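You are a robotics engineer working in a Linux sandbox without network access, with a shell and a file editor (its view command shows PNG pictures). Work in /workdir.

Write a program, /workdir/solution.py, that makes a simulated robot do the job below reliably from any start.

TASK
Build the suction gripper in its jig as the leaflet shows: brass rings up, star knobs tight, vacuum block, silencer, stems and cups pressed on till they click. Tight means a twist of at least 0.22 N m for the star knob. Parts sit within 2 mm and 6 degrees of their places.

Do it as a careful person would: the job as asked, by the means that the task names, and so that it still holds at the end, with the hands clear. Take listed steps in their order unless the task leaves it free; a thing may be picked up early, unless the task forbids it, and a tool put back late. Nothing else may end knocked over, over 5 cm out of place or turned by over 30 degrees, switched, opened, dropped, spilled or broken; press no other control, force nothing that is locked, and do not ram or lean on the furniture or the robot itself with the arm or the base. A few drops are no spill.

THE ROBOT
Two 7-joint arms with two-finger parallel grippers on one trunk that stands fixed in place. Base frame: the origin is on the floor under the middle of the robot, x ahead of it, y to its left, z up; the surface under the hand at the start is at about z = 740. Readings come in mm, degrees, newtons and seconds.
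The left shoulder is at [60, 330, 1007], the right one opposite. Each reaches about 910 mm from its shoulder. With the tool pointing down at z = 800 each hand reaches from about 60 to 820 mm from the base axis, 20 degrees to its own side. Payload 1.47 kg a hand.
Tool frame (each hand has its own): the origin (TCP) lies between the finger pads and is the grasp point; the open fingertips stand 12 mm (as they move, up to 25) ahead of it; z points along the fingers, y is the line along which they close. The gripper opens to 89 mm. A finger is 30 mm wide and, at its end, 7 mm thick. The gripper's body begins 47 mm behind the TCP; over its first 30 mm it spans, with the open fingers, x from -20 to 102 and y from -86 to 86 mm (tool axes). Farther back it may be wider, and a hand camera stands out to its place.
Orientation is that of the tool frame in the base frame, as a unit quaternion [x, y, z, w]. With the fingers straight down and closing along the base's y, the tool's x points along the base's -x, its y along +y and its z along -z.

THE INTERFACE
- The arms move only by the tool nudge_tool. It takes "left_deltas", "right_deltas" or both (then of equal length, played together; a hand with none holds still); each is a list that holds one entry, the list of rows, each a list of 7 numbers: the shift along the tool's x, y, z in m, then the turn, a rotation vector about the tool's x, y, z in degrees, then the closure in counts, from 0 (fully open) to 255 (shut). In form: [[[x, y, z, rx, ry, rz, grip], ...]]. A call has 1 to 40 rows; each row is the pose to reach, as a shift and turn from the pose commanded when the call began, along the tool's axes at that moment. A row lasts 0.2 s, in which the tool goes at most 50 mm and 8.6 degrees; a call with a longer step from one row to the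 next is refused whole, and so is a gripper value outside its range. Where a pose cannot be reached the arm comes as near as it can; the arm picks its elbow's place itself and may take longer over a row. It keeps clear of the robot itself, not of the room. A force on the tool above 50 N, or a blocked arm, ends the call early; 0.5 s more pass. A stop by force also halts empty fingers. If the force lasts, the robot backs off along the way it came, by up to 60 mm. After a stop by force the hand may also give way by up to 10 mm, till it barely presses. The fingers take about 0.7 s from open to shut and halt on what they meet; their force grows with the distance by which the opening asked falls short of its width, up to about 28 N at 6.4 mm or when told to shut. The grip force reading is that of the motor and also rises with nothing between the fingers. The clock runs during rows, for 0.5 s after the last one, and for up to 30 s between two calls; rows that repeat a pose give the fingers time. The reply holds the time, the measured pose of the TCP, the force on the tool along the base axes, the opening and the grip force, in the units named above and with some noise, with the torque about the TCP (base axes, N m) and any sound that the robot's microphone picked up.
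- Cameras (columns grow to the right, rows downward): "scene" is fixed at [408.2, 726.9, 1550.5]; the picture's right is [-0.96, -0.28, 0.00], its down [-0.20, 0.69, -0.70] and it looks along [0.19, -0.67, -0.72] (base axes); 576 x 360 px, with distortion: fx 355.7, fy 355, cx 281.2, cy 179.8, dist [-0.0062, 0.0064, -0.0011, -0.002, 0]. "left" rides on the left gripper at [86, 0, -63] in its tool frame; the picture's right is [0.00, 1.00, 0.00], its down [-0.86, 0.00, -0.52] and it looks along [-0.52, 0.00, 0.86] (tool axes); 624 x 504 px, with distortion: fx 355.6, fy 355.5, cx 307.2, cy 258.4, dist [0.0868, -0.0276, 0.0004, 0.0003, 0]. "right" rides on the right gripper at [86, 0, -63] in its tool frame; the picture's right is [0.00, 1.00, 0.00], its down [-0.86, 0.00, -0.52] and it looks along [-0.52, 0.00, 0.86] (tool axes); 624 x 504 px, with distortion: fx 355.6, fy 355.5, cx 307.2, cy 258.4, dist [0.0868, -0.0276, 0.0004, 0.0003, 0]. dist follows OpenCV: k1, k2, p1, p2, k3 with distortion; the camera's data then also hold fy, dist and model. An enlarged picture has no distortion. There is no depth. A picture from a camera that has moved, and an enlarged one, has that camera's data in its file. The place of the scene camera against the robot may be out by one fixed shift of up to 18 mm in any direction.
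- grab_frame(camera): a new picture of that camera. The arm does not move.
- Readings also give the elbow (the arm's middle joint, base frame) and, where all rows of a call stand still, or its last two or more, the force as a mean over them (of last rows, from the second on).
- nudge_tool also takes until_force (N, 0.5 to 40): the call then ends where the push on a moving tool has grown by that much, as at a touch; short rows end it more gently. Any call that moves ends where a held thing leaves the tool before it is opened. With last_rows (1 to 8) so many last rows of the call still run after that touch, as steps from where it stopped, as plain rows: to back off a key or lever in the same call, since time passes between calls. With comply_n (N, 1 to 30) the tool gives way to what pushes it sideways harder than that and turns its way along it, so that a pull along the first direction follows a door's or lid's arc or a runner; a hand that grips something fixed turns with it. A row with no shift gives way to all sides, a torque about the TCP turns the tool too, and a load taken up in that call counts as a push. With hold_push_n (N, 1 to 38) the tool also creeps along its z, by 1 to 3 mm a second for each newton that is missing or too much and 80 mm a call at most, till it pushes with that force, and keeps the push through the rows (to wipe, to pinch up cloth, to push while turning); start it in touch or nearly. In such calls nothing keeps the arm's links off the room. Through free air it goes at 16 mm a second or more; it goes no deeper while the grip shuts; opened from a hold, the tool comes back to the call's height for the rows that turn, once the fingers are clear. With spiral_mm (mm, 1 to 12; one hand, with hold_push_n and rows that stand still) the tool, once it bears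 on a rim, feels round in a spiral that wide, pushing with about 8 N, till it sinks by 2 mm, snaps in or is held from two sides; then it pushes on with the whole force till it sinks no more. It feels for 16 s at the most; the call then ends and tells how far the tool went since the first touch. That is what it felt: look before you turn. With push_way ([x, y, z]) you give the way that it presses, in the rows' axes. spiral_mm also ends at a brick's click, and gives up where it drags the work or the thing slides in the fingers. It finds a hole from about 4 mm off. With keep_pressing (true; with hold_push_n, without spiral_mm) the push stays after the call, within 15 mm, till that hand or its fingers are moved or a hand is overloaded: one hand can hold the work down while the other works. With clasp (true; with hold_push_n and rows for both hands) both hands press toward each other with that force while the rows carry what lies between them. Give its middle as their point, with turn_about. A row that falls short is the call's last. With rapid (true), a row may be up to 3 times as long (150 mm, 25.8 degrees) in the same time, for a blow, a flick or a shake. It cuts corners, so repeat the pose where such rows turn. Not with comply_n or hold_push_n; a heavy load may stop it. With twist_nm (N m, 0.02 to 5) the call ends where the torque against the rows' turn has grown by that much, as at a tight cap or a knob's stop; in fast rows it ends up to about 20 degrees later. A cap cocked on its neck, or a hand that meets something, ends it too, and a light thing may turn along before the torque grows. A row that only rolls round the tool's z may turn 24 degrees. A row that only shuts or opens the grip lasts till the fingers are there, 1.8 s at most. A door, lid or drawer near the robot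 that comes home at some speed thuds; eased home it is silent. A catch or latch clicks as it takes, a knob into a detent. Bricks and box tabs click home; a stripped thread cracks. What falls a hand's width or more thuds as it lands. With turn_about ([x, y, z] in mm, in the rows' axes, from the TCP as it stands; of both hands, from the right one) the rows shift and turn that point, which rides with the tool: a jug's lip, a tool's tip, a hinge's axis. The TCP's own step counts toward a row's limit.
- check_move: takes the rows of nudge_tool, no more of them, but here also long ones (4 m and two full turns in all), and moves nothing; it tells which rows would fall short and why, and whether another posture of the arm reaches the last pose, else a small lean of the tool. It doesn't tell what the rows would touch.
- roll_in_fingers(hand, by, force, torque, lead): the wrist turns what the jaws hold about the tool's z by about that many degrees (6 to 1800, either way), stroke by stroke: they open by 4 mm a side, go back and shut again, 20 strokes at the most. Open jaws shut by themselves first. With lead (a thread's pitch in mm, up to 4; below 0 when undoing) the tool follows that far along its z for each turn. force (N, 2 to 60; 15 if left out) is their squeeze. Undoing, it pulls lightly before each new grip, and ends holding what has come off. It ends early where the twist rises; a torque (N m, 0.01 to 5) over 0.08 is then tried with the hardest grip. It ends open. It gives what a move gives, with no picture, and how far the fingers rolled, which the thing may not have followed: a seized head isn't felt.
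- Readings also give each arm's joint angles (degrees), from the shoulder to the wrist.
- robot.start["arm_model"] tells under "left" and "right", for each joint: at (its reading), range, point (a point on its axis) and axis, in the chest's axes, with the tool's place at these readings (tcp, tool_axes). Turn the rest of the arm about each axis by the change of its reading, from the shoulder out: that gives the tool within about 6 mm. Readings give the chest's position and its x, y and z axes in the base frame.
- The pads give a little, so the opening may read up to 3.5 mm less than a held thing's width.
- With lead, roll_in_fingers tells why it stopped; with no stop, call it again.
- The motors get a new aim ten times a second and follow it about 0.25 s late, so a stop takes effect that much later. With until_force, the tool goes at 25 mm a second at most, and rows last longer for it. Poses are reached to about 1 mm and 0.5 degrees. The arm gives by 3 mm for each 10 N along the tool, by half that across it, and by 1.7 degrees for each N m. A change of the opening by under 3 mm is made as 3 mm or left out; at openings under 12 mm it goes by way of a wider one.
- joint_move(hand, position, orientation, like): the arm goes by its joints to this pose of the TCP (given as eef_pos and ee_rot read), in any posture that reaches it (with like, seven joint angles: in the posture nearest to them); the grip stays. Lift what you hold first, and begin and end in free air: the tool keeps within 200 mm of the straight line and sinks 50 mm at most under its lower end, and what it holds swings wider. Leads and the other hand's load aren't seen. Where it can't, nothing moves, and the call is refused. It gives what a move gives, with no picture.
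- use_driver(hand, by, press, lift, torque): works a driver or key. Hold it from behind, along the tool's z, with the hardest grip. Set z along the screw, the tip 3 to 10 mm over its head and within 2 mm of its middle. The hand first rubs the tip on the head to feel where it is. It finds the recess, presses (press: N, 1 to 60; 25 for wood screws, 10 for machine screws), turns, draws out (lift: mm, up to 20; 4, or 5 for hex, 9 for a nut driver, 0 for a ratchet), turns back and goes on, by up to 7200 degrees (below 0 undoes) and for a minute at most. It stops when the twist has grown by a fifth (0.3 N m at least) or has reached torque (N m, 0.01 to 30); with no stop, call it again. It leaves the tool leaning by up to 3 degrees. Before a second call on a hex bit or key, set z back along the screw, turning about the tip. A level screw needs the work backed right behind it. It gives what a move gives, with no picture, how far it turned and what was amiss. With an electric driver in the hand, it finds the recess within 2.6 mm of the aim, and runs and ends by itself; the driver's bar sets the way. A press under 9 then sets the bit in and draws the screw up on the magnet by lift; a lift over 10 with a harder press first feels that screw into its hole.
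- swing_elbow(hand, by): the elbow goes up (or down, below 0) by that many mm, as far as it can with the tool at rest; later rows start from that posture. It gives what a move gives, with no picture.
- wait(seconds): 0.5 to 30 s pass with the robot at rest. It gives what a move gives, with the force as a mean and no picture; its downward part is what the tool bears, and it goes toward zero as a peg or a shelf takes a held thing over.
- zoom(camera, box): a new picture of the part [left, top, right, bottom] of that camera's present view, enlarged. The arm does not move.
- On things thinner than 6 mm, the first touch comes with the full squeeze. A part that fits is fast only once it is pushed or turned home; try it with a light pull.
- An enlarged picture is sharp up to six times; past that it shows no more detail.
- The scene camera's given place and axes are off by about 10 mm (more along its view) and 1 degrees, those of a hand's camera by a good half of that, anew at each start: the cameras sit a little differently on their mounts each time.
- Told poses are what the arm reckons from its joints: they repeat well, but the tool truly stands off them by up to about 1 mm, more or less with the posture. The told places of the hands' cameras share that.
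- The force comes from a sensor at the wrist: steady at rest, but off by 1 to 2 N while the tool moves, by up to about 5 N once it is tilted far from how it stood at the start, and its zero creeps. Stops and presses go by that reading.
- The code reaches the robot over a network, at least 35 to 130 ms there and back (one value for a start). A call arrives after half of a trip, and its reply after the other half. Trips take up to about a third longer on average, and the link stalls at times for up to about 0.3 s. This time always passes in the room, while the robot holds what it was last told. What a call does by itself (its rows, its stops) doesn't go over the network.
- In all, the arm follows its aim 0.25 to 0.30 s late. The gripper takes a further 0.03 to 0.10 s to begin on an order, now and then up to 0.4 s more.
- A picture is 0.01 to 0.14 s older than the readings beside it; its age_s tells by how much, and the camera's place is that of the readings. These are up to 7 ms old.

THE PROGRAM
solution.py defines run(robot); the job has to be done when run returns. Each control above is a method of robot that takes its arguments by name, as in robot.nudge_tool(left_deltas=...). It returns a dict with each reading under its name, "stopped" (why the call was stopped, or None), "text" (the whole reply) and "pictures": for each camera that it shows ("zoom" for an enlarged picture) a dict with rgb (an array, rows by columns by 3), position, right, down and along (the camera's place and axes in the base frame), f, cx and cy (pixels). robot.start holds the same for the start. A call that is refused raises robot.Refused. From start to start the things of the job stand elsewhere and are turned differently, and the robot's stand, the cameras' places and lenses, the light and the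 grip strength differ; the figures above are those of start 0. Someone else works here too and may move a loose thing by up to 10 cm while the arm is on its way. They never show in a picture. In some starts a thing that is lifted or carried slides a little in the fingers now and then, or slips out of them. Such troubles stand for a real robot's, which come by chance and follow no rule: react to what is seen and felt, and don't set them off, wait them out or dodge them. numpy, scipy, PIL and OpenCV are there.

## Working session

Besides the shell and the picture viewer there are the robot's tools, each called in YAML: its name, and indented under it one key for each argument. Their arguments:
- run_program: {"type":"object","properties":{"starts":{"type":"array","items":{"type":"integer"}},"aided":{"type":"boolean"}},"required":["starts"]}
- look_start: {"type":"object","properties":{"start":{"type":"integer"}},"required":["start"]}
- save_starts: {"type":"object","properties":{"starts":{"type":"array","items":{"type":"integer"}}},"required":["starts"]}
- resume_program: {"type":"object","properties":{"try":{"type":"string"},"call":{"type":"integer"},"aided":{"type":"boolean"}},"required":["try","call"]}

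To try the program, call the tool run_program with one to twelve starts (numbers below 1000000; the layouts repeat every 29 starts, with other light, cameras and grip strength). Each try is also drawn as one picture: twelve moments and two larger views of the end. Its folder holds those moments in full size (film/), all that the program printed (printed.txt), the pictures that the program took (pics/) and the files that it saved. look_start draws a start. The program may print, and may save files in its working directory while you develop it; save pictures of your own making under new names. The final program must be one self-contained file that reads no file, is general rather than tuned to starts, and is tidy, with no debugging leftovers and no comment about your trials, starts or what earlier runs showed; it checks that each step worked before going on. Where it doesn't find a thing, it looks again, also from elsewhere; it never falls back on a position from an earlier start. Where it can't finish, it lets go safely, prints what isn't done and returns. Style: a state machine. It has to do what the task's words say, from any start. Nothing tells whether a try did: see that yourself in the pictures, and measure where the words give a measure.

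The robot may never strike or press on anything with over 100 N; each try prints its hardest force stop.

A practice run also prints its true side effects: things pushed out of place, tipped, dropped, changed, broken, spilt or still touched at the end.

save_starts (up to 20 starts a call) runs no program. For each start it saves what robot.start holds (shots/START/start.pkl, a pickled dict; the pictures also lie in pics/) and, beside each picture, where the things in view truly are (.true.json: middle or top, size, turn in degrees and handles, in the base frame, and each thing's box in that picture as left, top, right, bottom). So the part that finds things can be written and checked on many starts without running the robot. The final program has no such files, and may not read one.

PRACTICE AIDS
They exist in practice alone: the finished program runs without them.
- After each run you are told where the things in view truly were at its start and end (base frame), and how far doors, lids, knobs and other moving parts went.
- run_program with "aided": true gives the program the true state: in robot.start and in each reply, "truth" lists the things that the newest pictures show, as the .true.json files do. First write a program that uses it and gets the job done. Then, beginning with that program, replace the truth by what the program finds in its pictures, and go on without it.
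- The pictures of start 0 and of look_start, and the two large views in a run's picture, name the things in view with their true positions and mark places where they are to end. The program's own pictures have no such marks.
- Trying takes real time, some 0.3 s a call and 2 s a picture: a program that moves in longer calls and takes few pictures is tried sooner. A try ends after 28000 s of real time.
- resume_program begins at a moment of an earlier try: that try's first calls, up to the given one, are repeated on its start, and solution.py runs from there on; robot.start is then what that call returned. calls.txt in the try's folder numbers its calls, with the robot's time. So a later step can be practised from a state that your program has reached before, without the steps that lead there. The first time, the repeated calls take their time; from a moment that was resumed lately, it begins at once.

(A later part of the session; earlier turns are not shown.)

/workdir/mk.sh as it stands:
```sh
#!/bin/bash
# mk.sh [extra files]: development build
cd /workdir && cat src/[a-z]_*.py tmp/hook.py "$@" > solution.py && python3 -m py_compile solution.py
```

```bash
cd /workdir && cat src/f_plan.py
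```

```text
# ------------------------------------------------------------------ planning

STANDOFF, LIFT = 70.0, 55.0
ROOMY, LINK_RADIUS = 7.0, 58.0
SWIVELS = np.array([0, 20, -15, 40])
TILTS = (0, -10, 10, -20, 20, -32, 32, -45, 45)
LEANS = ((0, 0), (0, 4), (0, 8), (2, 8), (4, 8))
RISES = ((0, 0, 0), (0, 0, 60), (60, 0, 0), (70, 0, 70), (150, 0, 150), (0, 200, 0), (70, 200, 70), (280, 0, 280),
         (150, 200, 150), (70, 350, 70), (280, 300, 280))
TRUNK = Thing(Kind('trunk', Shape([(-150, 125, -400, 400, 0, 330, 0)], grain=25.0)), shift(z=TABLE))


@dataclass(eq=False)
class Stop:
    """A tool pose at which the fingers go between `opening` and `width`, on a part `span` wide at `target`.

    The tool comes from `before` and goes on to `after`, with the elbow at `swivel` and at least `least` of room.
    """
    cost: float
    pose: np.ndarray
    before: np.ndarray
    after: np.ndarray
    width: float = 0.0
    span: float = 0.0
    target: np.ndarray = None
    opening: float = 0.0
    swivel: float = 0.0
    least: float = 0.0


@dataclass(eq=False)
class Carry:
    """A part's way from where it lies to its seat, or, with no seat, to a better spot."""
    hand: Hand
    part: Thing
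    take: Stop
    leave: Stop
    seat: Seat = None

    @property
    def cost(self):
        return self.take.cost + self.leave.cost


def gaps(shape, pose, things, limit):
    """The gap between a shape at a pose and each thing that is near it, up to the limit."""
    points, back = apply(pose, shape.skin), inv(pose)
    low, high = points.min(0) - limit, points.max(0) + limit
    for thing in things:
        if np.linalg.norm(np.clip(thing.centre, low, high) - thing.centre) < thing.shape.radius:
            theirs, ours = apply(thing.pose, thing.shape.skin), apply(inv(thing.pose), points)
            theirs = apply(back, theirs[within(theirs, low, high)])
            ours = ours[within(ours, thing.shape.bounds[0] - limit, thing.shape.bounds[1] + limit)]
            yield min(shape.distance(theirs).min(initial=limit), thing.shape.distance(ours).min(initial=limit))


def crowding(shape, pose, things, least):
    """What it costs that things are close to a shape at a pose; infinite if one is closer than `least`."""
    cost = 0.0
    for gap in gaps(shape, pose, things, ROOMY):
        if gap < least:
            return np.inf
        cost += (ROOMY - gap) ** 2 / 20
    return cost


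def headroom(shape, pose):
    return apply(pose, shape.skin)[:, 2].min() - TABLE


def link_gap(side, joints, things):
    """The least gap between the forearm and the bench or the things on it."""
    _, elbow, wrist = arm_frames(side, joints)
    points = np.vstack([elbow, spaced(elbow, wrist, 50), wrist])
    near = [t for t in things if t is not TRUNK and np.linalg.norm(points - t.centre, axis=1).min() < t.shape.radius + 90]
    distances = [t.shape.distance(apply(inv(t.pose), points)).min() for t in near]
    return min([points[:, 2].min() - TABLE, *distances]) - LINK_RADIUS


def reach(side, paths):
    """For each path of tool poses: the best swivel of the elbow, and what the strain costs (infinite: out of reach)."""
    costs = []
    for swivel in SWIVELS:
        joints, room = solve_arm(side, paths, swivel)
        room = room.reshape(paths.shape[:2]).min(1)
        smooth = np.abs(np.diff(joints.reshape(*paths.shape[:2], 7), axis=1)).max((1, 2), initial=0) < 50
        costs.append(np.where((room > 3) & smooth, np.maximum(20 - room, 0) / 10 + abs(swivel) / 100, np.inf))
    return SWIVELS[np.argmin(costs, axis=0)], np.min(costs, axis=0)


def pinches(part):
    """All the ways to set the fingers on a part."""
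    axes_of, standing = part.pose[:3, :3], abs(part.pose[2, 2]) > 0.9
    for pinch in part.kind.pinches:
        centre = apply(part.pose, pinch.centre)
        if pinch.axis is not None:
            axes = [axes_of @ pinch.axis]
        elif standing:
            axes = [axes_of @ apply(turn(z=a), Y) for a in range(0, 180, 15)]
        else:
            axes = [unit(np.cross(UP, axes_of[:, 2]))]
        width = min(pinch.width, part.kind.grip_opening + 4) if part.kind.grip_opening else pinch.width
        dip = abs(axes[0][2]) * (width / 2 + 7)
        floor = max(centre[2] - pinch.depth - 6 * (not standing), TABLE + 1.5 + dip)
        for axis, sign, tilt in itertools.product([a for a in axes if abs(a[2]) < 0.3], SIDES, TILTS):
            pose = pointing(centre, axis * axis[2] - UP, np.cross(UP, sign * axis)) @ turn(y=tilt)
            for offset in (0, -6, 6, -12, 12):
                inset = (centre[2] + offset * pose[2, 0] - 15 * abs(pose[2, 0]) - floor) / -pose[2, 2]
                if inset + pinch.face > 3:
                    tool = pose @ shift(offset, 0, inset - fingertip(width))
                    cost = pinch.cost + abs(tilt) / 20 + abs(offset) / 15 + max(0, 6 - inset - pinch.face) / 3
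                    yield Stop(cost, tool, tool @ shift(z=-STANDOFF), raised(tool, LIFT), width, pinch.width, part.pose)


def lifted(side, joints, height):
    """The posture near the given one that holds the tool higher."""
    if not height:
        return joints
    goal = raised(arm_frames(side, joints)[0], height)
    low, high = JOINT_LOW + [3, 3, 3, 41, 3, 3, 3], JOINT_HIGH - 3

    def errors(angles):
        return np.r_[vector(inv(goal) @ arm_frames(side, angles)[0]) * [1, 1, 1, 2, 2, 2], 0.3 * (angles - joints)]

    return least_squares(errors, np.clip(joints, low + 0.1, high - 0.1), bounds=(low, high), xtol=1e-3).x


def best_of(options):
    """The cheapest (stop, hand); a parked hand counts as dearer."""
    return min(options, key=lambda option: option[0].cost + 0.6 * option[1].parked if option[0] else np.inf)


class Planner:
    """Chooses grasps, places and ways that the arms can reach without meeting anything."""

    def __init__(self, bench, hands):
        self.bench, self.hands = bench, hands
        self.failed = []

    def workable(self, hand, stops, things, check):
        """The stops that are in reach and pass the check, the cheapest first; check(stop) is the cost of its room."""
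        if not stops:
            return
        swivels, strains = reach(hand.side, np.array([(s.before, s.pose, s.after) for s in stops]))
        poses = np.array([stop.pose for stop in stops])
        for pose in self.failed:
            strains += 2.0 * (np.abs((poses - pose)[:, :3] * [60, 60, 60, 1]).max((1, 2)) < 20)
        queue = sorted((stop.cost + strain, i, None) for i, (stop, strain) in enumerate(zip(stops, strains)) if strain < np.inf)
        while queue:
            cost, i, checked = heapq.heappop(queue)
            if checked:
                yield replace(checked, cost=cost)
                continue
            stop = replace(stops[i], swivel=swivels[i])
            cost += check(stop)
            if cost < np.inf and link_gap(hand.side, solve_arm(hand.side, stop.pose, stop.swivel)[0][0], things) > 0:
                heapq.heappush(queue, (cost, i, stop))

    @staticmethod
    def finger_room(stop, part, things, least):
        """The cost of the room for the open and the shut fingers; sets how far they open."""
        shut = gripper_shape(round(stop.width))
        cost = crowding(shut, stop.pose, things, least) / 2 if headroom(shut, stop.pose) > 0.8 else np.inf
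        if cost == np.inf:
            return cost
        options = []
        for spare, extra in ((12, 0.0), (6, 0.8)):
            fingers = gripper_shape(round(stop.span + spare))
            if crowding(fingers, stop.pose, [part], 0.3) < np.inf:
                options.append((crowding(fingers, stop.pose, things, least) / 2 + extra, stop.span + spare))
                if options[-1][0] < 0.8:
                    break
        extra, stop.opening = min(options, default=(np.inf, 0))
        return cost + extra

    def takes(self, hand, part, things, least=1.0):
        """The workable ways for this hand to take the part."""
        def check(stop):
            cost = self.finger_room(stop, part, things, least)
            fingers, offset = gripper_shape(round(stop.opening)), inv(stop.pose) @ part.pose
            if cost == np.inf or any(crowding(fingers, stop.pose @ shift(z=-d), things, least) == np.inf for d in (30, STANDOFF)):
                return np.inf
            for after in (stop.after, stop.before):
                way = [shift(*(after - stop.pose)[:3, 3] * k) @ stop.pose for k in (0.3, 0.6, 1)]
                if all(crowding(fingers, p, things, least - 1) + crowding(part.shape, p @ offset, things, -1.5) < np.inf for p in way):
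                    stop.after, stop.least = after, least
                    return cost
            return np.inf

        return self.workable(hand, list(pinches(part)), things, check)

    def still_free(self, take, pose, part):
        """Whether the fingers have room at a grasp that has been moved to the pose."""
        fingers, things = gripper_shape(round(take.opening)), self.bench.things(part)
        return min(gaps(fingers, pose, things, 1.0), default=1.0) >= take.least - 0.7

    def leaves(self, hand, kind, take, targets, things, seated):
        """The workable ways to leave a part, held as in `take`, at one of the (cost, pose) targets."""
        def check(stop):
            part = Thing(kind, stop.target)
            cost = self.finger_room(stop, part, things, 0.3)
            fingers = gripper_shape(round(stop.opening))
            if cost == np.inf or any(crowding(fingers, raised(stop.pose, h), things, 0.3) == np.inf for h in (15, 40)):
                return np.inf
            return cost + (0 if seated else crowding(kind.shape, stop.target, things, 5.0))

        grip = inv(take.target) @ take.pose
        spins = [turn(z=a) for a in range(0, 360, 180 if kind.keyed else 15)]
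        stops = []
        for (cost, target), spin in itertools.product(targets, spins):
            pose = target @ spin @ grip
            if abs(pose[2, 1]) < 0.2 and pose[2, 2] < (0.25 if seated else -0.5):
                above = raised(pose, LIFT + kind.entry * seated)
                stops.append(Stop(cost, pose, above, above, take.width, take.span, target @ spin))
        return self.workable(hand, stops, things, check)

    def direct(self, part, seat, things, bound=np.inf, least=1.0):
        """The cheapest carry that brings the part straight to its seat, if one costs less than the bound."""
        best, target = None, raised(self.bench.place_of(seat), part.kind.proud)
        for hand in self.by_distance(part.centre):
            for count, take in enumerate(self.takes(hand, part, things, least)):
                if take.cost >= bound or (best and count > 12):
                    break
                leave = next(self.leaves(hand, part.kind, take, [(0.0, target)], things, True), None)
                if leave and take.cost + leave.cost < bound:
                    best = Carry(hand, part, take, leave, seat)
                    bound = best.cost - 0.2
        return best

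    def free_spots(self, part, near):
        """Ways to lay the part on the mat, away from other things and close to a point, as (cost, pose)."""
        bench, kind = self.bench, part.kind
        points = grid(*(np.arange(low, high, 30) for low, high in zip(bench.mat[0] + 60, bench.mat[1] - 30)), [TABLE])
        room = np.min([t.shape.distance(apply(inv(t.pose), points + height * UP))
                       for t in bench.things(part) + bench.future for height in (5, 55)], axis=0)
        costs = np.maximum(min(kind.shape.radius, 60) + 45 - room, 0) / 10 + np.linalg.norm((points - near)[:, :2], axis=1) / 120
        targets = []
        for _ in range(10):
            i = costs.argmin()
            targets += [(costs[i] + rank, shift(*points[i, :2]) @ turn(z=yaw) @ resting(rest, kind.shape, TABLE))
                        for rank, rest in enumerate(kind.rests[:2]) if rest[2, 2] > -0.9 for yaw in range(0, 360, 30)]
            costs[np.linalg.norm(points - points[i], axis=1) < 80] = np.inf
        return targets

    def transfer(self, part, seat=None, least=1.0):
        """A carry that lays the part on a free spot, from where it can go to the seat if one is given."""
        things = self.bench.things(part) + [TRUNK]
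        targets = self.free_spots(part, self.bench.place_of(seat)[:3, 3] if seat else part.centre)
        useless = []
        for hand in self.by_distance(part.centre):
            for take in self.takes(hand, part, things, least):
                for leave in itertools.islice(self.leaves(hand, part.kind, take, targets, things, False), 60):
                    moved = Thing(part.kind, leave.target)
                    if any(np.linalg.norm(moved.centre - point) < 10 for point in useless):
                        continue
                    if seat is None or self.direct(moved, seat, things):
                        return Carry(hand, part, take, leave)
                    useless.append(moved.centre)
                if len(useless) >= 6:
                    return None
        return None

    def unloading(self, hand):
        """A carry that lays down the part that the hand holds."""
        part = Thing(hand.held.kind, hand.pose @ hand.held.offset)
        take = Stop(0.0, hand.pose, hand.pose, hand.pose, hand.opening, hand.opening + 4, part.pose)
        targets = [(cost + drop, raised(pose, drop)) for cost, pose in self.free_spots(part, part.centre) for drop in (0, 6)]
        leaves = self.leaves(hand, part.kind, take, targets, self.bench.things() + [TRUNK], False)
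        return next((Carry(hand, part, take, leave) for leave in leaves), None)

    def by_distance(self, point):
        return sorted(self.hands, key=lambda hand: np.linalg.norm(SHOULDER[hand.side] - point))

    def next_carry(self, seat):
        """The carry that brings the seat's filling on: a direct one, a transfer, or one that clears the way."""
        bench = self.bench
        parts = sorted((p for p in bench.loose if p.kind is seat.kind),
                       key=lambda p: np.linalg.norm(p.centre - bench.place_of(seat)[:3, 3]))
        for least in (1.0, -1.5):
            best = None
            for part in parts:
                bound = best.cost - 0.5 if best else np.inf
                best = self.direct(part, seat, bench.things(part) + [TRUNK], bound, least) or best
            blockers = [other for part in parts for other in bench.loose
                        if other is not part and next(gaps(part.shape, part.pose, [other], 45), 45) < 45]
            options = itertools.chain([best], (self.transfer(part, seat, least) for part in parts),
                                      (self.transfer(other, None, least) for other in blockers))
            carry = next(filter(None, options), None)
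            if carry:
                return carry
        return None

    def clearing(self):
        """A carry for a part that could no longer be taken once the gripper is built over it."""
        bench, future = self.bench, self.bench.future
        for part in bench.loose:
            things = bench.things(part) + [TRUNK]
            column = apply(part.pose, part.shape.skin) * [1, 1, 0] + (TABLE + 56) * UP
            if part.kind is not ARM and any(t.shape.distance(apply(inv(t.pose), column)).min() < 45 for t in future):
                hand = self.by_distance(part.centre)[0]
                if next(self.takes(hand, part, things + future), Stop(np.inf, *[None] * 3)).cost > 2.5:
                    carry = self.transfer(part)
                    if carry:
                        return carry
        return None

    def from_above(self, point, width, part):
        """The best hand and pose for bringing the fingertips, `width` apart, straight down on a point of a part."""
        things, fingers = self.bench.things(part) + [TRUNK], gripper_shape(round(width))
        options = []
        for hand in self.hands:
            outward, stops = unit((point - SHOULDER[hand.side]) * [1, 1, 0]), []
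            for leans, roll in itertools.product(LEANS, range(0, 360, 15)):
                pose, high = (pointing(point, np.radians(lean) * outward - UP, outward) @ turn(z=roll) @ shift(z=-fingertip(width))
                              for lean in leans)
                stops.append(Stop(leans[0] + leans[1] / 6, pose, raised(high, 42), raised(pose, 8)))
            stop = next(self.workable(hand, stops, things, lambda s: crowding(fingers, s.pose, things, 1.0)), None)
            options.append((stop, hand))
        return best_of(options)

    def viewpoint(self, point, distance, used=()):
        """The best hand and pose for a picture of a point, from a direction unlike the used ones."""
        things, fingers, stops = self.bench.things() + [TRUNK], gripper_shape(89), []
        for slant, azimuth in [(0, 0), *itertools.product((18, 36), range(0, 360, 45))]:
            way = apply(turn(z=azimuth) @ turn(y=slant), UP)
            cost = slant / 30 + sum(3 * max(0, 1 - angle_between(way, other) / 30) for other in used)
            cost += 3 * any(t.hides(point[None], point + distance * way)[0] for t in things)
            for roll in range(0, 360, 45):
                pose = pointing(point + distance * way, -way, apply(turn(z=roll), X)) @ inv(MOUNT)
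                stops.append(Stop(cost, pose, pose, pose))

        def check(stop):
            return 0.0 if min(gaps(fingers, stop.pose, things, 40), default=40) > 30 else np.inf

        return best_of([(next(self.workable(hand, stops, things, check), None), hand) for hand in self.hands])

    def route(self, hand, goal):
        """The postures through which the arm gets to the goal posture without meeting anything."""
        things = self.bench.things()
        others = [Thing(Kind('hand', gripper_shape(round(h.opening))), h.pose) for h in self.hands if h is not hand]
        bodies = [(gripper_shape(round(hand.opening)), UPRIGHT)]
        if hand.held:
            bodies.append((hand.held.kind.shape, hand.held.offset))

        def room(joints):
            tool = arm_frames(hand.side, joints)[0]
            placed = [(shape, tool @ offset) for shape, offset in bodies]
            nearest = [min((gap for body in placed for gap in gaps(*body, group, 20)), default=20) for group in (things, others)]
            return np.minimum([link_gap(hand.side, joints, things) + 15, min(headroom(*body) for body in placed) - 10, *nearest], 20)

        def clear(a, b):
            steps = spaced(0, 1, 3 / max(np.abs(b - a).max(), 1))
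            return all((room(a + (b - a) * k) > margins).all() for k in steps)

        margins = np.minimum(room(hand.joints), room(goal)) - 4
        for first, middle, last in RISES:
            start, end = lifted(hand.side, hand.joints, first), lifted(hand.side, goal, last)
            vias = [start] * bool(first) + [lifted(hand.side, (start + end) / 2, middle)] * bool(middle) + [end] * bool(last)
            if all(clear(a, b) for a, b in zip([hand.joints, *vias], [*vias, goal])):
                return [*vias, goal]
        raise Setback('no free way for the arm')
```

```bash
cd /workdir && ./mk.sh && df -h /workdir | tail -1 && du -sh runs && ls runs | tail -5 && free -m | head -2 && cat cl.sh
```

```text
/dev/vda        252G  4.5G   77G   6% /
3.0G	runs
026_start21
026_start22
026_start9
027_start12
028_start12
               total        used        free      shared  buff/cache   available
Mem:            3984         345        3581          13         296        3639
#!/bin/bash
# cl.sh run pattern count [skip]: compact log from the first match on
awk -v pat="$2" '$0~pat{p=1} p' /workdir/runs/$1/log.txt | grep -v ' view ' | sed -e 's/ real=[0-9]* cpu=[0-9]* rss=[0-9]*//' -e 's/  */ /g' -e 's/ J \[[^]]*\]//' -e 's/; the commanded pose is now the measured one//' -e 's/ stopped in row [0-9]* ([a-z]* hand)//' | tail -n +${4:-1} | head -$3 | cut -c1-${W:-260}
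```

run_program:
  starts: [23,24,25,26,27,28,41]

```text
start 23: the program ran to its end; ended at 1397 s after 733 calls; force stops 0; side effects: none; picture: runs/029_start23/film.png
truly, at the start (base frame, mm): main beam middle [640.0, 344.0, 769.0], turned 87.0 degrees; cross arm middle [580.0, 41.0, 746.0], turned 10.0 degrees; cross arm middle [329.0, 124.0, 746.0], turned -153.0 degrees; cup stem middle [263.0, -84.0, 749.0], turned -169.0 degrees; suction cup middle [359.0, -35.0, 751.0], turned -71.0 degrees; cup stem middle [642.0, -331.0, 749.0], turned -23.0 degrees; suction cup middle [618.0, -128.0, 751.0], turned -61.0 degrees; star knob middle [492.0, 236.0, 751.0], turned 72.0 degrees; cup stem middle [307.0, -313.0, 749.0], turned -125.0 degrees; suction cup middle [369.0, -343.0, 751.0], turned 13.0 degrees; cup stem middle [299.0, -171.0, 749.0], turned -132.0 degrees; suction cup middle [550.0, -101.0, 751.0], turned -82.0 degrees; star knob middle [513.0, 177.0, 751.0], turned 87.0 degrees; vacuum block middle [385.0, -247.0, 752.0], turned 104.0 degrees; silencer middle [529.0, -149.0, 748.0], turned -125.0 degrees; gripper leaflet middle [808.0, 61.0, 873.0], turned -95.0 degrees
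truly, at the end (base frame, mm): main beam middle [470.0, 0.0, 783.0], turned -91.0 degrees; cross arm middle [469.0, -85.0, 796.0], turned 90.0 degrees; cross arm middle [471.0, 85.0, 796.0], turned -90.0 degrees; cup stem middle [539.0, -85.0, 815.0], turned -78.0 degrees; suction cup middle [541.0, 85.0, 842.0], turned -72.0 degrees; cup stem middle [401.0, 86.0, 815.0], turned -147.0 degrees; suction cup middle [539.0, -85.0, 842.0], turned -61.0 degrees; star knob middle [471.0, 85.0, 813.0], turned 11.0 degrees; cup stem middle [399.0, -84.0, 815.0], turned 151.0 degrees; suction cup middle [401.0, 86.0, 842.0], turned 11.0 degrees; cup stem middle [541.0, 85.0, 815.0], turned 49.0 degrees; suction cup middle [399.0, -84.0, 842.0], turned -82.0 degrees; star knob middle [469.0, -85.0, 813.0], turned 77.0 degrees; vacuum block middle [470.0, 0.0, 802.0], turned 89.0 degrees; silencer middle [470.0, 0.0, 823.0], turned 138.0 degrees
The suction gripper is built.

start 24: the program ran to its end; ended at 844 s after 236 calls; force stops 0; side effects: none; picture: runs/029_start24/film.png
truly, at the start (base frame, mm): main beam middle [419.0, 104.0, 769.0], turned -86.0 degrees; cross arm middle [727.0, 6.0, 746.0], turned -1.0 degrees; cross arm middle [522.0, 216.0, 746.0], turned -171.0 degrees; cup stem middle [603.0, -242.0, 749.0], turned 127.0 degrees; suction cup middle [735.0, -121.0, 751.0], turned -160.0 degrees; cup stem middle [543.0, -380.0, 749.0], turned -122.0 degrees; suction cup middle [630.0, -446.0, 751.0], turned -36.0 degrees; star knob middle [662.0, 180.0, 751.0], turned -180.0 degrees; cup stem middle [452.0, -295.0, 749.0], turned -160.0 degrees; suction cup middle [721.0, -448.0, 751.0], turned 145.0 degrees; cup stem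 middle [410.0, -163.0, 749.0], turned -173.0 degrees; suction cup middle [548.0, -536.0, 751.0], turned -53.0 degrees; star knob middle [562.0, 389.0, 751.0], turned 47.0 degrees; vacuum block middle [740.0, -264.0, 752.0], turned 107.0 degrees; silencer middle [724.0, -212.0, 748.0], turned 178.0 degrees
truly, at the end (base frame, mm): 
Not done: vacuum block, silencer, cup stem, cup stem, cup stem, cup stem, suction cup, suction cup, suction cup, suction cup

start 25: the program ran to its end; ended at 1335 s after 689 calls; force stops 0; side effects: none; picture: runs/029_start25/film.png
truly, at the start (base frame, mm): main beam middle [439.0, 259.0, 769.0], turned 86.0 degrees; cross arm middle [423.0, 39.0, 746.0], turned 178.0 degrees; cross arm middle [681.0, -62.0, 746.0], turned -176.0 degrees; cup stem middle [599.0, 100.0, 749.0], turned 95.0 degrees; suction cup middle [753.0, -342.0, 751.0], turned -51.0 degrees; cup stem middle [485.0, -113.0, 749.0], turned -138.0 degrees; suction cup middle [387.0, -269.0, 751.0], turned 51.0 degrees; star knob middle [366.0, 247.0, 751.0], turned -160.0 degrees; cup stem middle [515.0, -247.0, 749.0], turned 61.0 degrees; suction cup middle [490.0, -365.0, 751.0], turned -83.0 degrees; cup stem middle [408.0, -128.0, 749.0], turned 162.0 degrees; suction cup middle [390.0, -439.0, 751.0], turned 33.0 degrees; star knob middle [565.0, 242.0, 751.0], turned 132.0 degrees; vacuum block middle [485.0, -508.0, 752.0], turned 67.0 degrees; silencer middle [587.0, -375.0, 748.0], turned 47.0 degrees
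truly, at the end (base frame, mm): main beam middle [570.0, -50.0, 783.0], turned 89.0 degrees; cross arm middle [571.0, 35.0, 796.0], turned 90.0 degrees; cross arm middle [568.0, -135.0, 796.0], turned 90.0 degrees; cup stem middle [501.0, 35.0, 815.0], turned 56.0 degrees; suction cup middle [638.0, -135.0, 842.0], turned -51.0 degrees; cup stem middle [641.0, 35.0, 815.0], turned 56.0 degrees; suction cup middle [641.0, 35.0, 842.0], turned 51.0 degrees; star knob middle [569.0, -135.0, 813.0], turned 124.0 degrees; cup stem middle [498.0, -134.0, 815.0], turned 120.0 degrees; suction cup middle [498.0, -134.0, 842.0], turned -83.0 degrees; cup stem middle [638.0, -135.0, 815.0], turned -94.0 degrees; suction cup middle [501.0, 35.0, 842.0], turned 33.0 degrees; star knob middle [571.0, 35.0, 813.0], turned 67.0 degrees; vacuum block middle [570.0, -50.0, 802.0], turned 89.0 degrees; silencer middle [570.0, -50.0, 823.0], turned 162.0 degrees
The suction gripper is built.

start 26: the program ran to its end; ended at 1225 s after 616 calls; force stops 0; side effects: none; picture: runs/029_start26/film.png
truly, at the start (base frame, mm): main beam middle [438.0, 126.0, 769.0], turned -121.0 degrees; cross arm middle [669.0, 117.0, 746.0], turned -139.0 degrees; cross arm middle [693.0, 279.0, 746.0], turned -136.0 degrees; cup stem middle [708.0, -35.0, 749.0], turned -51.0 degrees; suction cup middle [371.0, -295.0, 751.0], turned -144.0 degrees; cup stem middle [703.0, -213.0, 749.0], turned 177.0 degrees; suction cup middle [426.0, -364.0, 751.0], turned 158.0 degrees; star knob middle [566.0, 181.0, 751.0], turned -10.0 degrees; cup stem middle [589.0, -282.0, 749.0], turned -28.0 degrees; suction cup middle [529.0, -330.0, 751.0], turned 22.0 degrees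; cup stem middle [571.0, -396.0, 749.0], turned -63.0 degrees; suction cup middle [396.0, -73.0, 751.0], turned 33.0 degrees; star knob middle [511.0, 282.0, 751.0], turned 170.0 degrees; vacuum block middle [734.0, -301.0, 752.0], turned -120.0 degrees; silencer middle [715.0, -481.0, 748.0], turned 8.0 degrees
truly, at the end (base frame, mm): main beam middle [570.0, -50.0, 783.0], turned -91.0 degrees; cross arm middle [569.0, -135.0, 796.0], turned -90.0 degrees; cross arm middle [571.0, 35.0, 796.0], turned 90.0 degrees; cup stem middle [499.0, -134.0, 815.0], turned 120.0 degrees; suction cup middle [499.0, -134.0, 842.0], turned -145.0 degrees; cup stem middle [639.0, -135.0, 815.0], turned -89.0 degrees; suction cup middle [501.0, 36.0, 842.0], turned 159.0 degrees; star knob middle [569.0, -135.0, 813.0], turned -49.0 degrees; cup stem middle [501.0, 36.0, 815.0], turned 130.0 degrees; suction cup middle [639.0, -135.0, 842.0], turned 22.0 degrees; cup stem middle [641.0, 35.0, 815.0], turned -75.0 degrees; suction cup middle [641.0, 35.0, 842.0], turned 33.0 degrees; star knob middle [571.0, 35.0, 813.0], turned 131.0 degrees; vacuum block middle [570.0, -50.0, 802.0], turned 89.0 degrees; silencer middle [570.0, -50.0, 823.0], turned 165.0 degrees
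The suction gripper is built.

start 27: the program ran to its end; ended at 1285 s after 678 calls; force stops 0; side effects: none; picture: runs/029_start27/film.png
truly, at the start (base frame, mm): main beam middle [427.0, 136.0, 769.0], turned -8.0 degrees; cross arm middle [619.0, 381.0, 746.0], turned -177.0 degrees; cross arm middle [503.0, 427.0, 746.0], turned 177.0 degrees; cup stem middle [604.0, -306.0, 749.0], turned -36.0 degrees; suction cup middle [522.0, -250.0, 751.0], turned -155.0 degrees; cup stem middle [458.0, -324.0, 749.0], turned 168.0 degrees; suction cup middle [665.0, -361.0, 751.0], turned -57.0 degrees; star knob middle [337.0, 277.0, 751.0], turned 118.0 degrees; cup stem middle [654.0, 106.0, 749.0], turned 153.0 degrees; suction cup middle [638.0, -139.0, 751.0], turned -169.0 degrees; cup stem middle [430.0, -450.0, 749.0], turned -31.0 degrees; suction cup middle [510.0, -175.0, 751.0], turned -130.0 degrees; star knob middle [363.0, 393.0, 751.0], turned 58.0 degrees; vacuum block middle [408.0, -237.0, 752.0], turned 113.0 degrees; silencer middle [331.0, -57.0, 748.0], turned 122.0 degrees; gripper leaflet middle [815.0, 98.0, 873.0], turned -87.0 degrees
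truly, at the end (base frame, mm): main beam middle [520.0, 0.0, 783.0], turned -90.0 degrees; cross arm middle [520.0, -85.0, 796.0], turned -90.0 degrees; cross arm middle [520.0, 85.0, 796.0], turned 90.0 degrees; cup stem middle [450.0, 85.0, 815.0], turned -132.0 degrees; suction cup middle [450.0, -85.0, 842.0], turned -156.0 degrees; cup stem middle [590.0, -85.0, 815.0], turned -101.0 degrees; suction cup middle [450.0, 85.0, 842.0], turned -57.0 degrees; star knob middle [520.0, -85.0, 813.0], turned 74.0 degrees; cup stem middle [450.0, -85.0, 815.0], turned -139.0 degrees; suction cup middle [590.0, -85.0, 842.0], turned -170.0 degrees; cup stem middle [590.0, 85.0, 815.0], turned -73.0 degrees; suction cup middle [590.0, 85.0, 842.0], turned -115.0 degrees; star knob middle [520.0, 85.0, 813.0], turned 6.0 degrees; vacuum block middle [520.0, 0.0, 802.0], turned -90.0 degrees; silencer middle [520.0, 0.0, 823.0], turned 163.0 degrees
The suction gripper is built.

start 28: the program ran to its end; ended at 1267 s after 646 calls; force stops 0; side effects: none; picture: runs/029_start28/film.png
truly, at the start (base frame, mm): main beam middle [384.0, 155.0, 769.0], turned 86.0 degrees; cross arm middle [646.0, 285.0, 746.0], turned -111.0 degrees; cross arm middle [642.0, 529.0, 746.0], turned -174.0 degrees; cup stem middle [579.0, -177.0, 749.0], turned -95.0 degrees; suction cup middle [704.0, 32.0, 751.0], turned 74.0 degrees; cup stem middle [484.0, -217.0, 749.0], turned 168.0 degrees; suction cup middle [370.0, -6.0, 751.0], turned 166.0 degrees; star knob middle [628.0, 387.0, 751.0], turned -76.0 degrees; cup stem middle [727.0, -230.0, 749.0], turned -168.0 degrees; suction cup middle [645.0, 98.0, 751.0], turned -1.0 degrees; cup stem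 middle [419.0, -96.0, 749.0], turned -165.0 degrees; suction cup middle [491.0, -334.0, 751.0], turned -10.0 degrees; star knob middle [682.0, 165.0, 751.0], turned 87.0 degrees; vacuum block middle [479.0, -89.0, 752.0], turned -122.0 degrees; silencer middle [687.0, -99.0, 748.0], turned -1.0 degrees
truly, at the end (base frame, mm): main beam middle [570.0, 50.0, 783.0], turned 89.0 degrees; cross arm middle [569.0, -35.0, 796.0], turned -90.0 degrees; cross arm middle [572.0, 135.0, 796.0], turned 90.0 degrees; cup stem middle [499.0, -35.0, 815.0], turned 146.0 degrees; suction cup middle [639.0, -35.0, 842.0], turned 75.0 degrees; cup stem middle [642.0, 135.0, 815.0], turned 85.0 degrees; suction cup middle [642.0, 135.0, 842.0], turned 167.0 degrees; star knob middle [571.0, 135.0, 813.0], turned -100.0 degrees; cup stem middle [502.0, 135.0, 815.0], turned 149.0 degrees; suction cup middle [502.0, 135.0, 842.0], turned -1.0 degrees; cup stem middle [639.0, -35.0, 815.0], turned -93.0 degrees; suction cup middle [499.0, -35.0, 842.0], turned -12.0 degrees; star knob middle [569.0, -35.0, 813.0], turned 14.0 degrees; vacuum block middle [570.0, 50.0, 802.0], turned 90.0 degrees; silencer middle [570.0, 50.0, 823.0], turned 164.0 degrees
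The suction gripper is built.

start 41: the program ran to its end; ended at 1225 s after 638 calls; force stops 0; side effects: none; picture: runs/029_start41/film.png
truly, at the start (base frame, mm): main beam middle [517.0, 360.0, 769.0], turned -173.0 degrees; cross arm middle [513.0, 280.0, 746.0], turned 99.0 degrees; cross arm middle [807.0, 352.0, 746.0], turned 159.0 degrees; cup stem middle [545.0, -78.0, 749.0], turned 142.0 degrees; suction cup middle [486.0, -13.0, 751.0], turned 42.0 degrees; cup stem middle [539.0, -213.0, 749.0], turned 133.0 degrees; suction cup middle [503.0, 59.0, 751.0], turned 72.0 degrees; star knob middle [692.0, 379.0, 751.0], turned -111.0 degrees; cup stem middle [612.0, -276.0, 749.0], turned -107.0 degrees; suction cup middle [614.0, -105.0, 751.0], turned 49.0 degrees; cup stem middle [516.0, -351.0, 749.0], turned -124.0 degrees; suction cup middle [406.0, 84.0, 751.0], turned -128.0 degrees; star knob middle [530.0, 439.0, 751.0], turned -101.0 degrees; vacuum block middle [485.0, 135.0, 752.0], turned 136.0 degrees; silencer middle [420.0, -111.0, 748.0], turned 65.0 degrees
truly, at the end (base frame, mm): main beam middle [620.0, 100.0, 783.0], turned -90.0 degrees; cross arm middle [619.0, 15.0, 796.0], turned -90.0 degrees; cross arm middle [621.0, 185.0, 796.0], turned 90.0 degrees; cup stem middle [691.0, 185.0, 815.0], turned 79.0 degrees; suction cup middle [549.0, 15.0, 842.0], turned 42.0 degrees; cup stem middle [689.0, 15.0, 815.0], turned -101.0 degrees; suction cup middle [691.0, 185.0, 842.0], turned 72.0 degrees; star knob middle [621.0, 185.0, 813.0], turned -169.0 degrees; cup stem middle [549.0, 15.0, 815.0], turned 124.0 degrees; suction cup middle [689.0, 15.0, 842.0], turned 50.0 degrees; cup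 stem middle [551.0, 185.0, 815.0], turned -180.0 degrees; suction cup middle [551.0, 185.0, 842.0], turned -127.0 degrees; star knob middle [619.0, 15.0, 813.0], turned -171.0 degrees; vacuum block middle [620.0, 100.0, 802.0], turned 90.0 degrees; silencer middle [620.0, 100.0, 823.0], turned 179.0 degrees
The suction gripper is built.
```

```bash
cd /workdir && ./dg.sh 029 && grep -E '^STATE|FOUND|SETBACK|GONE' runs/029_start24/log.txt | tail -32 | cut -c1-260
```

```text
029_start23 finish t=1393.5 call 732 real=2224 cpu=172 rss=388 
   ev T:silencer@65 [silencer@65 the fingers met something on their way t] S@74 T:cup@78 T:silencer@91 [silencer@99 DROP] S@102 [stem@405 the arm did not get through] [stem@417 EMPTY] S@427 [stem@487 the arm did not get through]
   h -0.5 -1.4 -1.5 0.4 -0.5 0.6 0.8 -1.3 0.3 -0.4 0.2 -1.1 -0.0 XXXXXX-0.7 0.4  | N 33 28 16 23 27 18 22 30 24 29
029_start24 finish t=707.1 call 235 real=1343 cpu=250 rss=383 
   ev T:cup@62 [block@188 DROP] S@199 T:silencer@203 S@216 S@220 S@223 S@226 S@229 S@232
   h -0.2 0.4 0.5 -0.1 0.2  | N 
029_start25 finish t=1331.2 call 688 real=2139 cpu=150 rss=376 
   ev T:stem@62 gone@294 S@298 T:stem@443
   h -0.2 -0.3 0.2 -0.3 0.5 -0.6 XXXXXXX0.3 -0.6 -0.7 -1.4 -0.8 0.1 0.3 X-0.5 -0.9  | N 26 15 22 26 20 22 s2! 31 20 26 32
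029_start26 finish t=1221.2 call 615 real=1946 cpu=125 rss=377 
   ev T:stem@386
   h -0.1 -1.6 0.4 -0.2 -0.6 0.5 0.0 -0.8 -0.7 -1.5 -0.9 0.1 0.4 -0.2 -0.2  | N 29 15 18 20 15 20 30 27 29 18
029_start27 finish t=1281.4 call 677 real=2008 cpu=155 rss=387 
   ev gone@315 S@320 T:stem@370 T:stem@424 tight:stem@424 [stem@424 the fingers met something on their way t] S@432 T:stem@436 tight:stem@436 [stem@436 the fingers met something on their way t] S@444 T:stem@448 tight:stem@448
   h 0.2 -1.1 0.1 -0.2 0.4 0.1 XXXXXX0.3 -1.3 -1.7 -0.7 -1.3 -0.1 0.3 X-0.3 0.0  | N 15 15 23 19 12 18 22 26 18 27
029_start28 finish t=1263.5 call 645 real=2006 cpu=169 rss=384 
   ev [beam@50 DROP] S@53 [stem@289 DROP] S@299
   h 0.0 0.6 3.4 0.7 -0.2 -0.7 0.4 -0.3 -0.4 -1.6 -0.9 -0.2 1.5 0.1 0.1  | N s9! 42 26 23 11 22 14 18 19 s2! 27 19
029_start41 finish t=1221.9 call 637 real=1962 cpu=132 rss=387 
   ev [knob@104 EMPTY] S@113
   h -0.3 -1.0 0.0 0.1 0.0 -0.2 XXXXXX1.1 -1.2 -0.8 -0.8 -0.4 -0.2 0.9 -0.3 -0.2  | N 19 27 11 11 17 22 29 30 24 32
STATE inspect t=438.4 call 170 real=730 cpu=77 rss=383 
STATE fasten t=440.9 call 174 real=733 cpu=77 rss=383 
STATE inspect t=618.4 call 185 real=995 cpu=78 rss=383 
STATE choose t=619.7 call 188 real=998 cpu=78 rss=383 
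STATE pick t=619.7 call 188 real=998 cpu=78 rss=383 vacuum block r at [ 740. -264.  752.] q 0.94 tilt 0 w 26/38 sw 0 cost 0.0 least 1.0 -> seat [620. -50. 791.] tilt 0 op 38 sw 0 cost 0.1
SETBACK Dropped('a part slipped out of the fingers')
STATE recover t=636.0 call 197 real=1013 cpu=79 rss=383 Dropped('a part slipped out of the fingers')
STATE search t=638.9 call 199 real=1015 cpu=79 rss=383 
  FOUND {} knob:0.95 knob:0.95  arm:0.91  arm:0.81 beam:0.96 jig:0.89  cup:0.78  cup:0.70  cup:0.73 stem:0.79 stem:0.71 stem:0.69 stem:0.68 ncer:0.70  cup:0.66 lock:0.97 rack:1.87 bin:1.44 flet:3.17
STATE choose t=643.4 call 203 real=1025 cpu=83 rss=383 
STATE pick t=643.4 call 203 real=1038 cpu=95 rss=383 silencer r at [ 724. -212.  748.] q 0.70 tilt 0 w 16/28 sw 0 cost 0.0 least 1.0 -> SPOT [ 762. -354.  748.] tilt 0 op 28 sw 0 cost 1.1
STATE set_down t=672.2 call 211 real=1057 cpu=96 rss=383 
STATE choose t=680.0 call 216 real=1065 cpu=96 rss=383 
STATE search t=680.0 call 216 real=1087 cpu=118 rss=383 
  FOUND {} knob:0.95 knob:0.95  arm:0.91  arm:0.81 beam:0.96 jig:0.89  cup:0.78  cup:0.71  cup:0.73 stem:0.79 stem:0.71 stem:0.69 stem:0.68  cup:0.73 ncer:0.72 lock:1.00 rack:1.87 bin:1.44 flet:3.17
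STATE choose t=707.1 call 220 real=1111 cpu=121 rss=383 
STATE search t=707.1 call 220 real=1135 cpu=143 rss=383 
  FOUND {} knob:0.95 knob:0.95  arm:0.91  arm:0.81 beam:0.96 jig:0.89  cup:0.78  cup:0.71  cup:0.73 stem:0.79 stem:0.71 stem:0.69 stem:0.68  cup:0.71 ncer:0.75 lock:1.00 rack:1.87 bin:1.44 flet:3.17
STATE choose t=707.1 call 223 real=1156 cpu=147 rss=383 
STATE search t=707.1 call 223 real=1178 cpu=168 rss=383 
  FOUND {} knob:0.95 knob:0.95  arm:0.91  arm:0.81 beam:0.96 jig:0.89  cup:0.78  cup:0.72  cup:0.73 stem:0.79 stem:0.71 stem:0.69 stem:0.68  cup:0.69 ncer:0.75 lock:1.00 rack:1.87 bin:1.44 flet:3.17
STATE choose t=707.1 call 226 real=1197 cpu=172 rss=383 
STATE search t=707.1 call 226 real=1225 cpu=194 rss=383 
  FOUND {} knob:0.95 knob:0.95  arm:0.91  arm:0.81 beam:0.96 jig:0.89  cup:0.78  cup:0.72  cup:0.73 stem:0.79 stem:0.71 stem:0.69 stem:0.68  cup:0.69 ncer:0.73 lock:1.00 rack:1.87 bin:1.44 flet:3.17
STATE choose t=707.1 call 229 real=1246 cpu=198 rss=383 
STATE search t=707.1 call 229 real=1277 cpu=220 rss=383 
  FOUND {} knob:0.95 knob:0.95  arm:0.91  arm:0.81 beam:0.96 jig:0.89  cup:0.78  cup:0.72  cup:0.73 stem:0.79 stem:0.71 stem:0.69 stem:0.68  cup:0.69 ncer:0.75 lock:1.00 rack:1.87 bin:1.44 flet:3.17
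STATE choose t=707.1 call 232 real=1298 cpu=224 rss=383 
STATE search t=707.1 call 232 real=1322 cpu=246 rss=383 
  FOUND {} knob:0.95 knob:0.95  arm:0.91  arm:0.81 beam:0.96 jig:0.89  cup:0.78  cup:0.71  cup:0.73 stem:0.79 stem:0.71 stem:0.69 stem:0.68  cup:0.71 ncer:0.75 lock:1.00 rack:1.87 bin:1.44 flet:3.17
STATE choose t=707.1 call 235 real=1343 cpu=250 rss=383 
STATE finish t=707.1 call 235 real=1343 cpu=250 rss=383 
```

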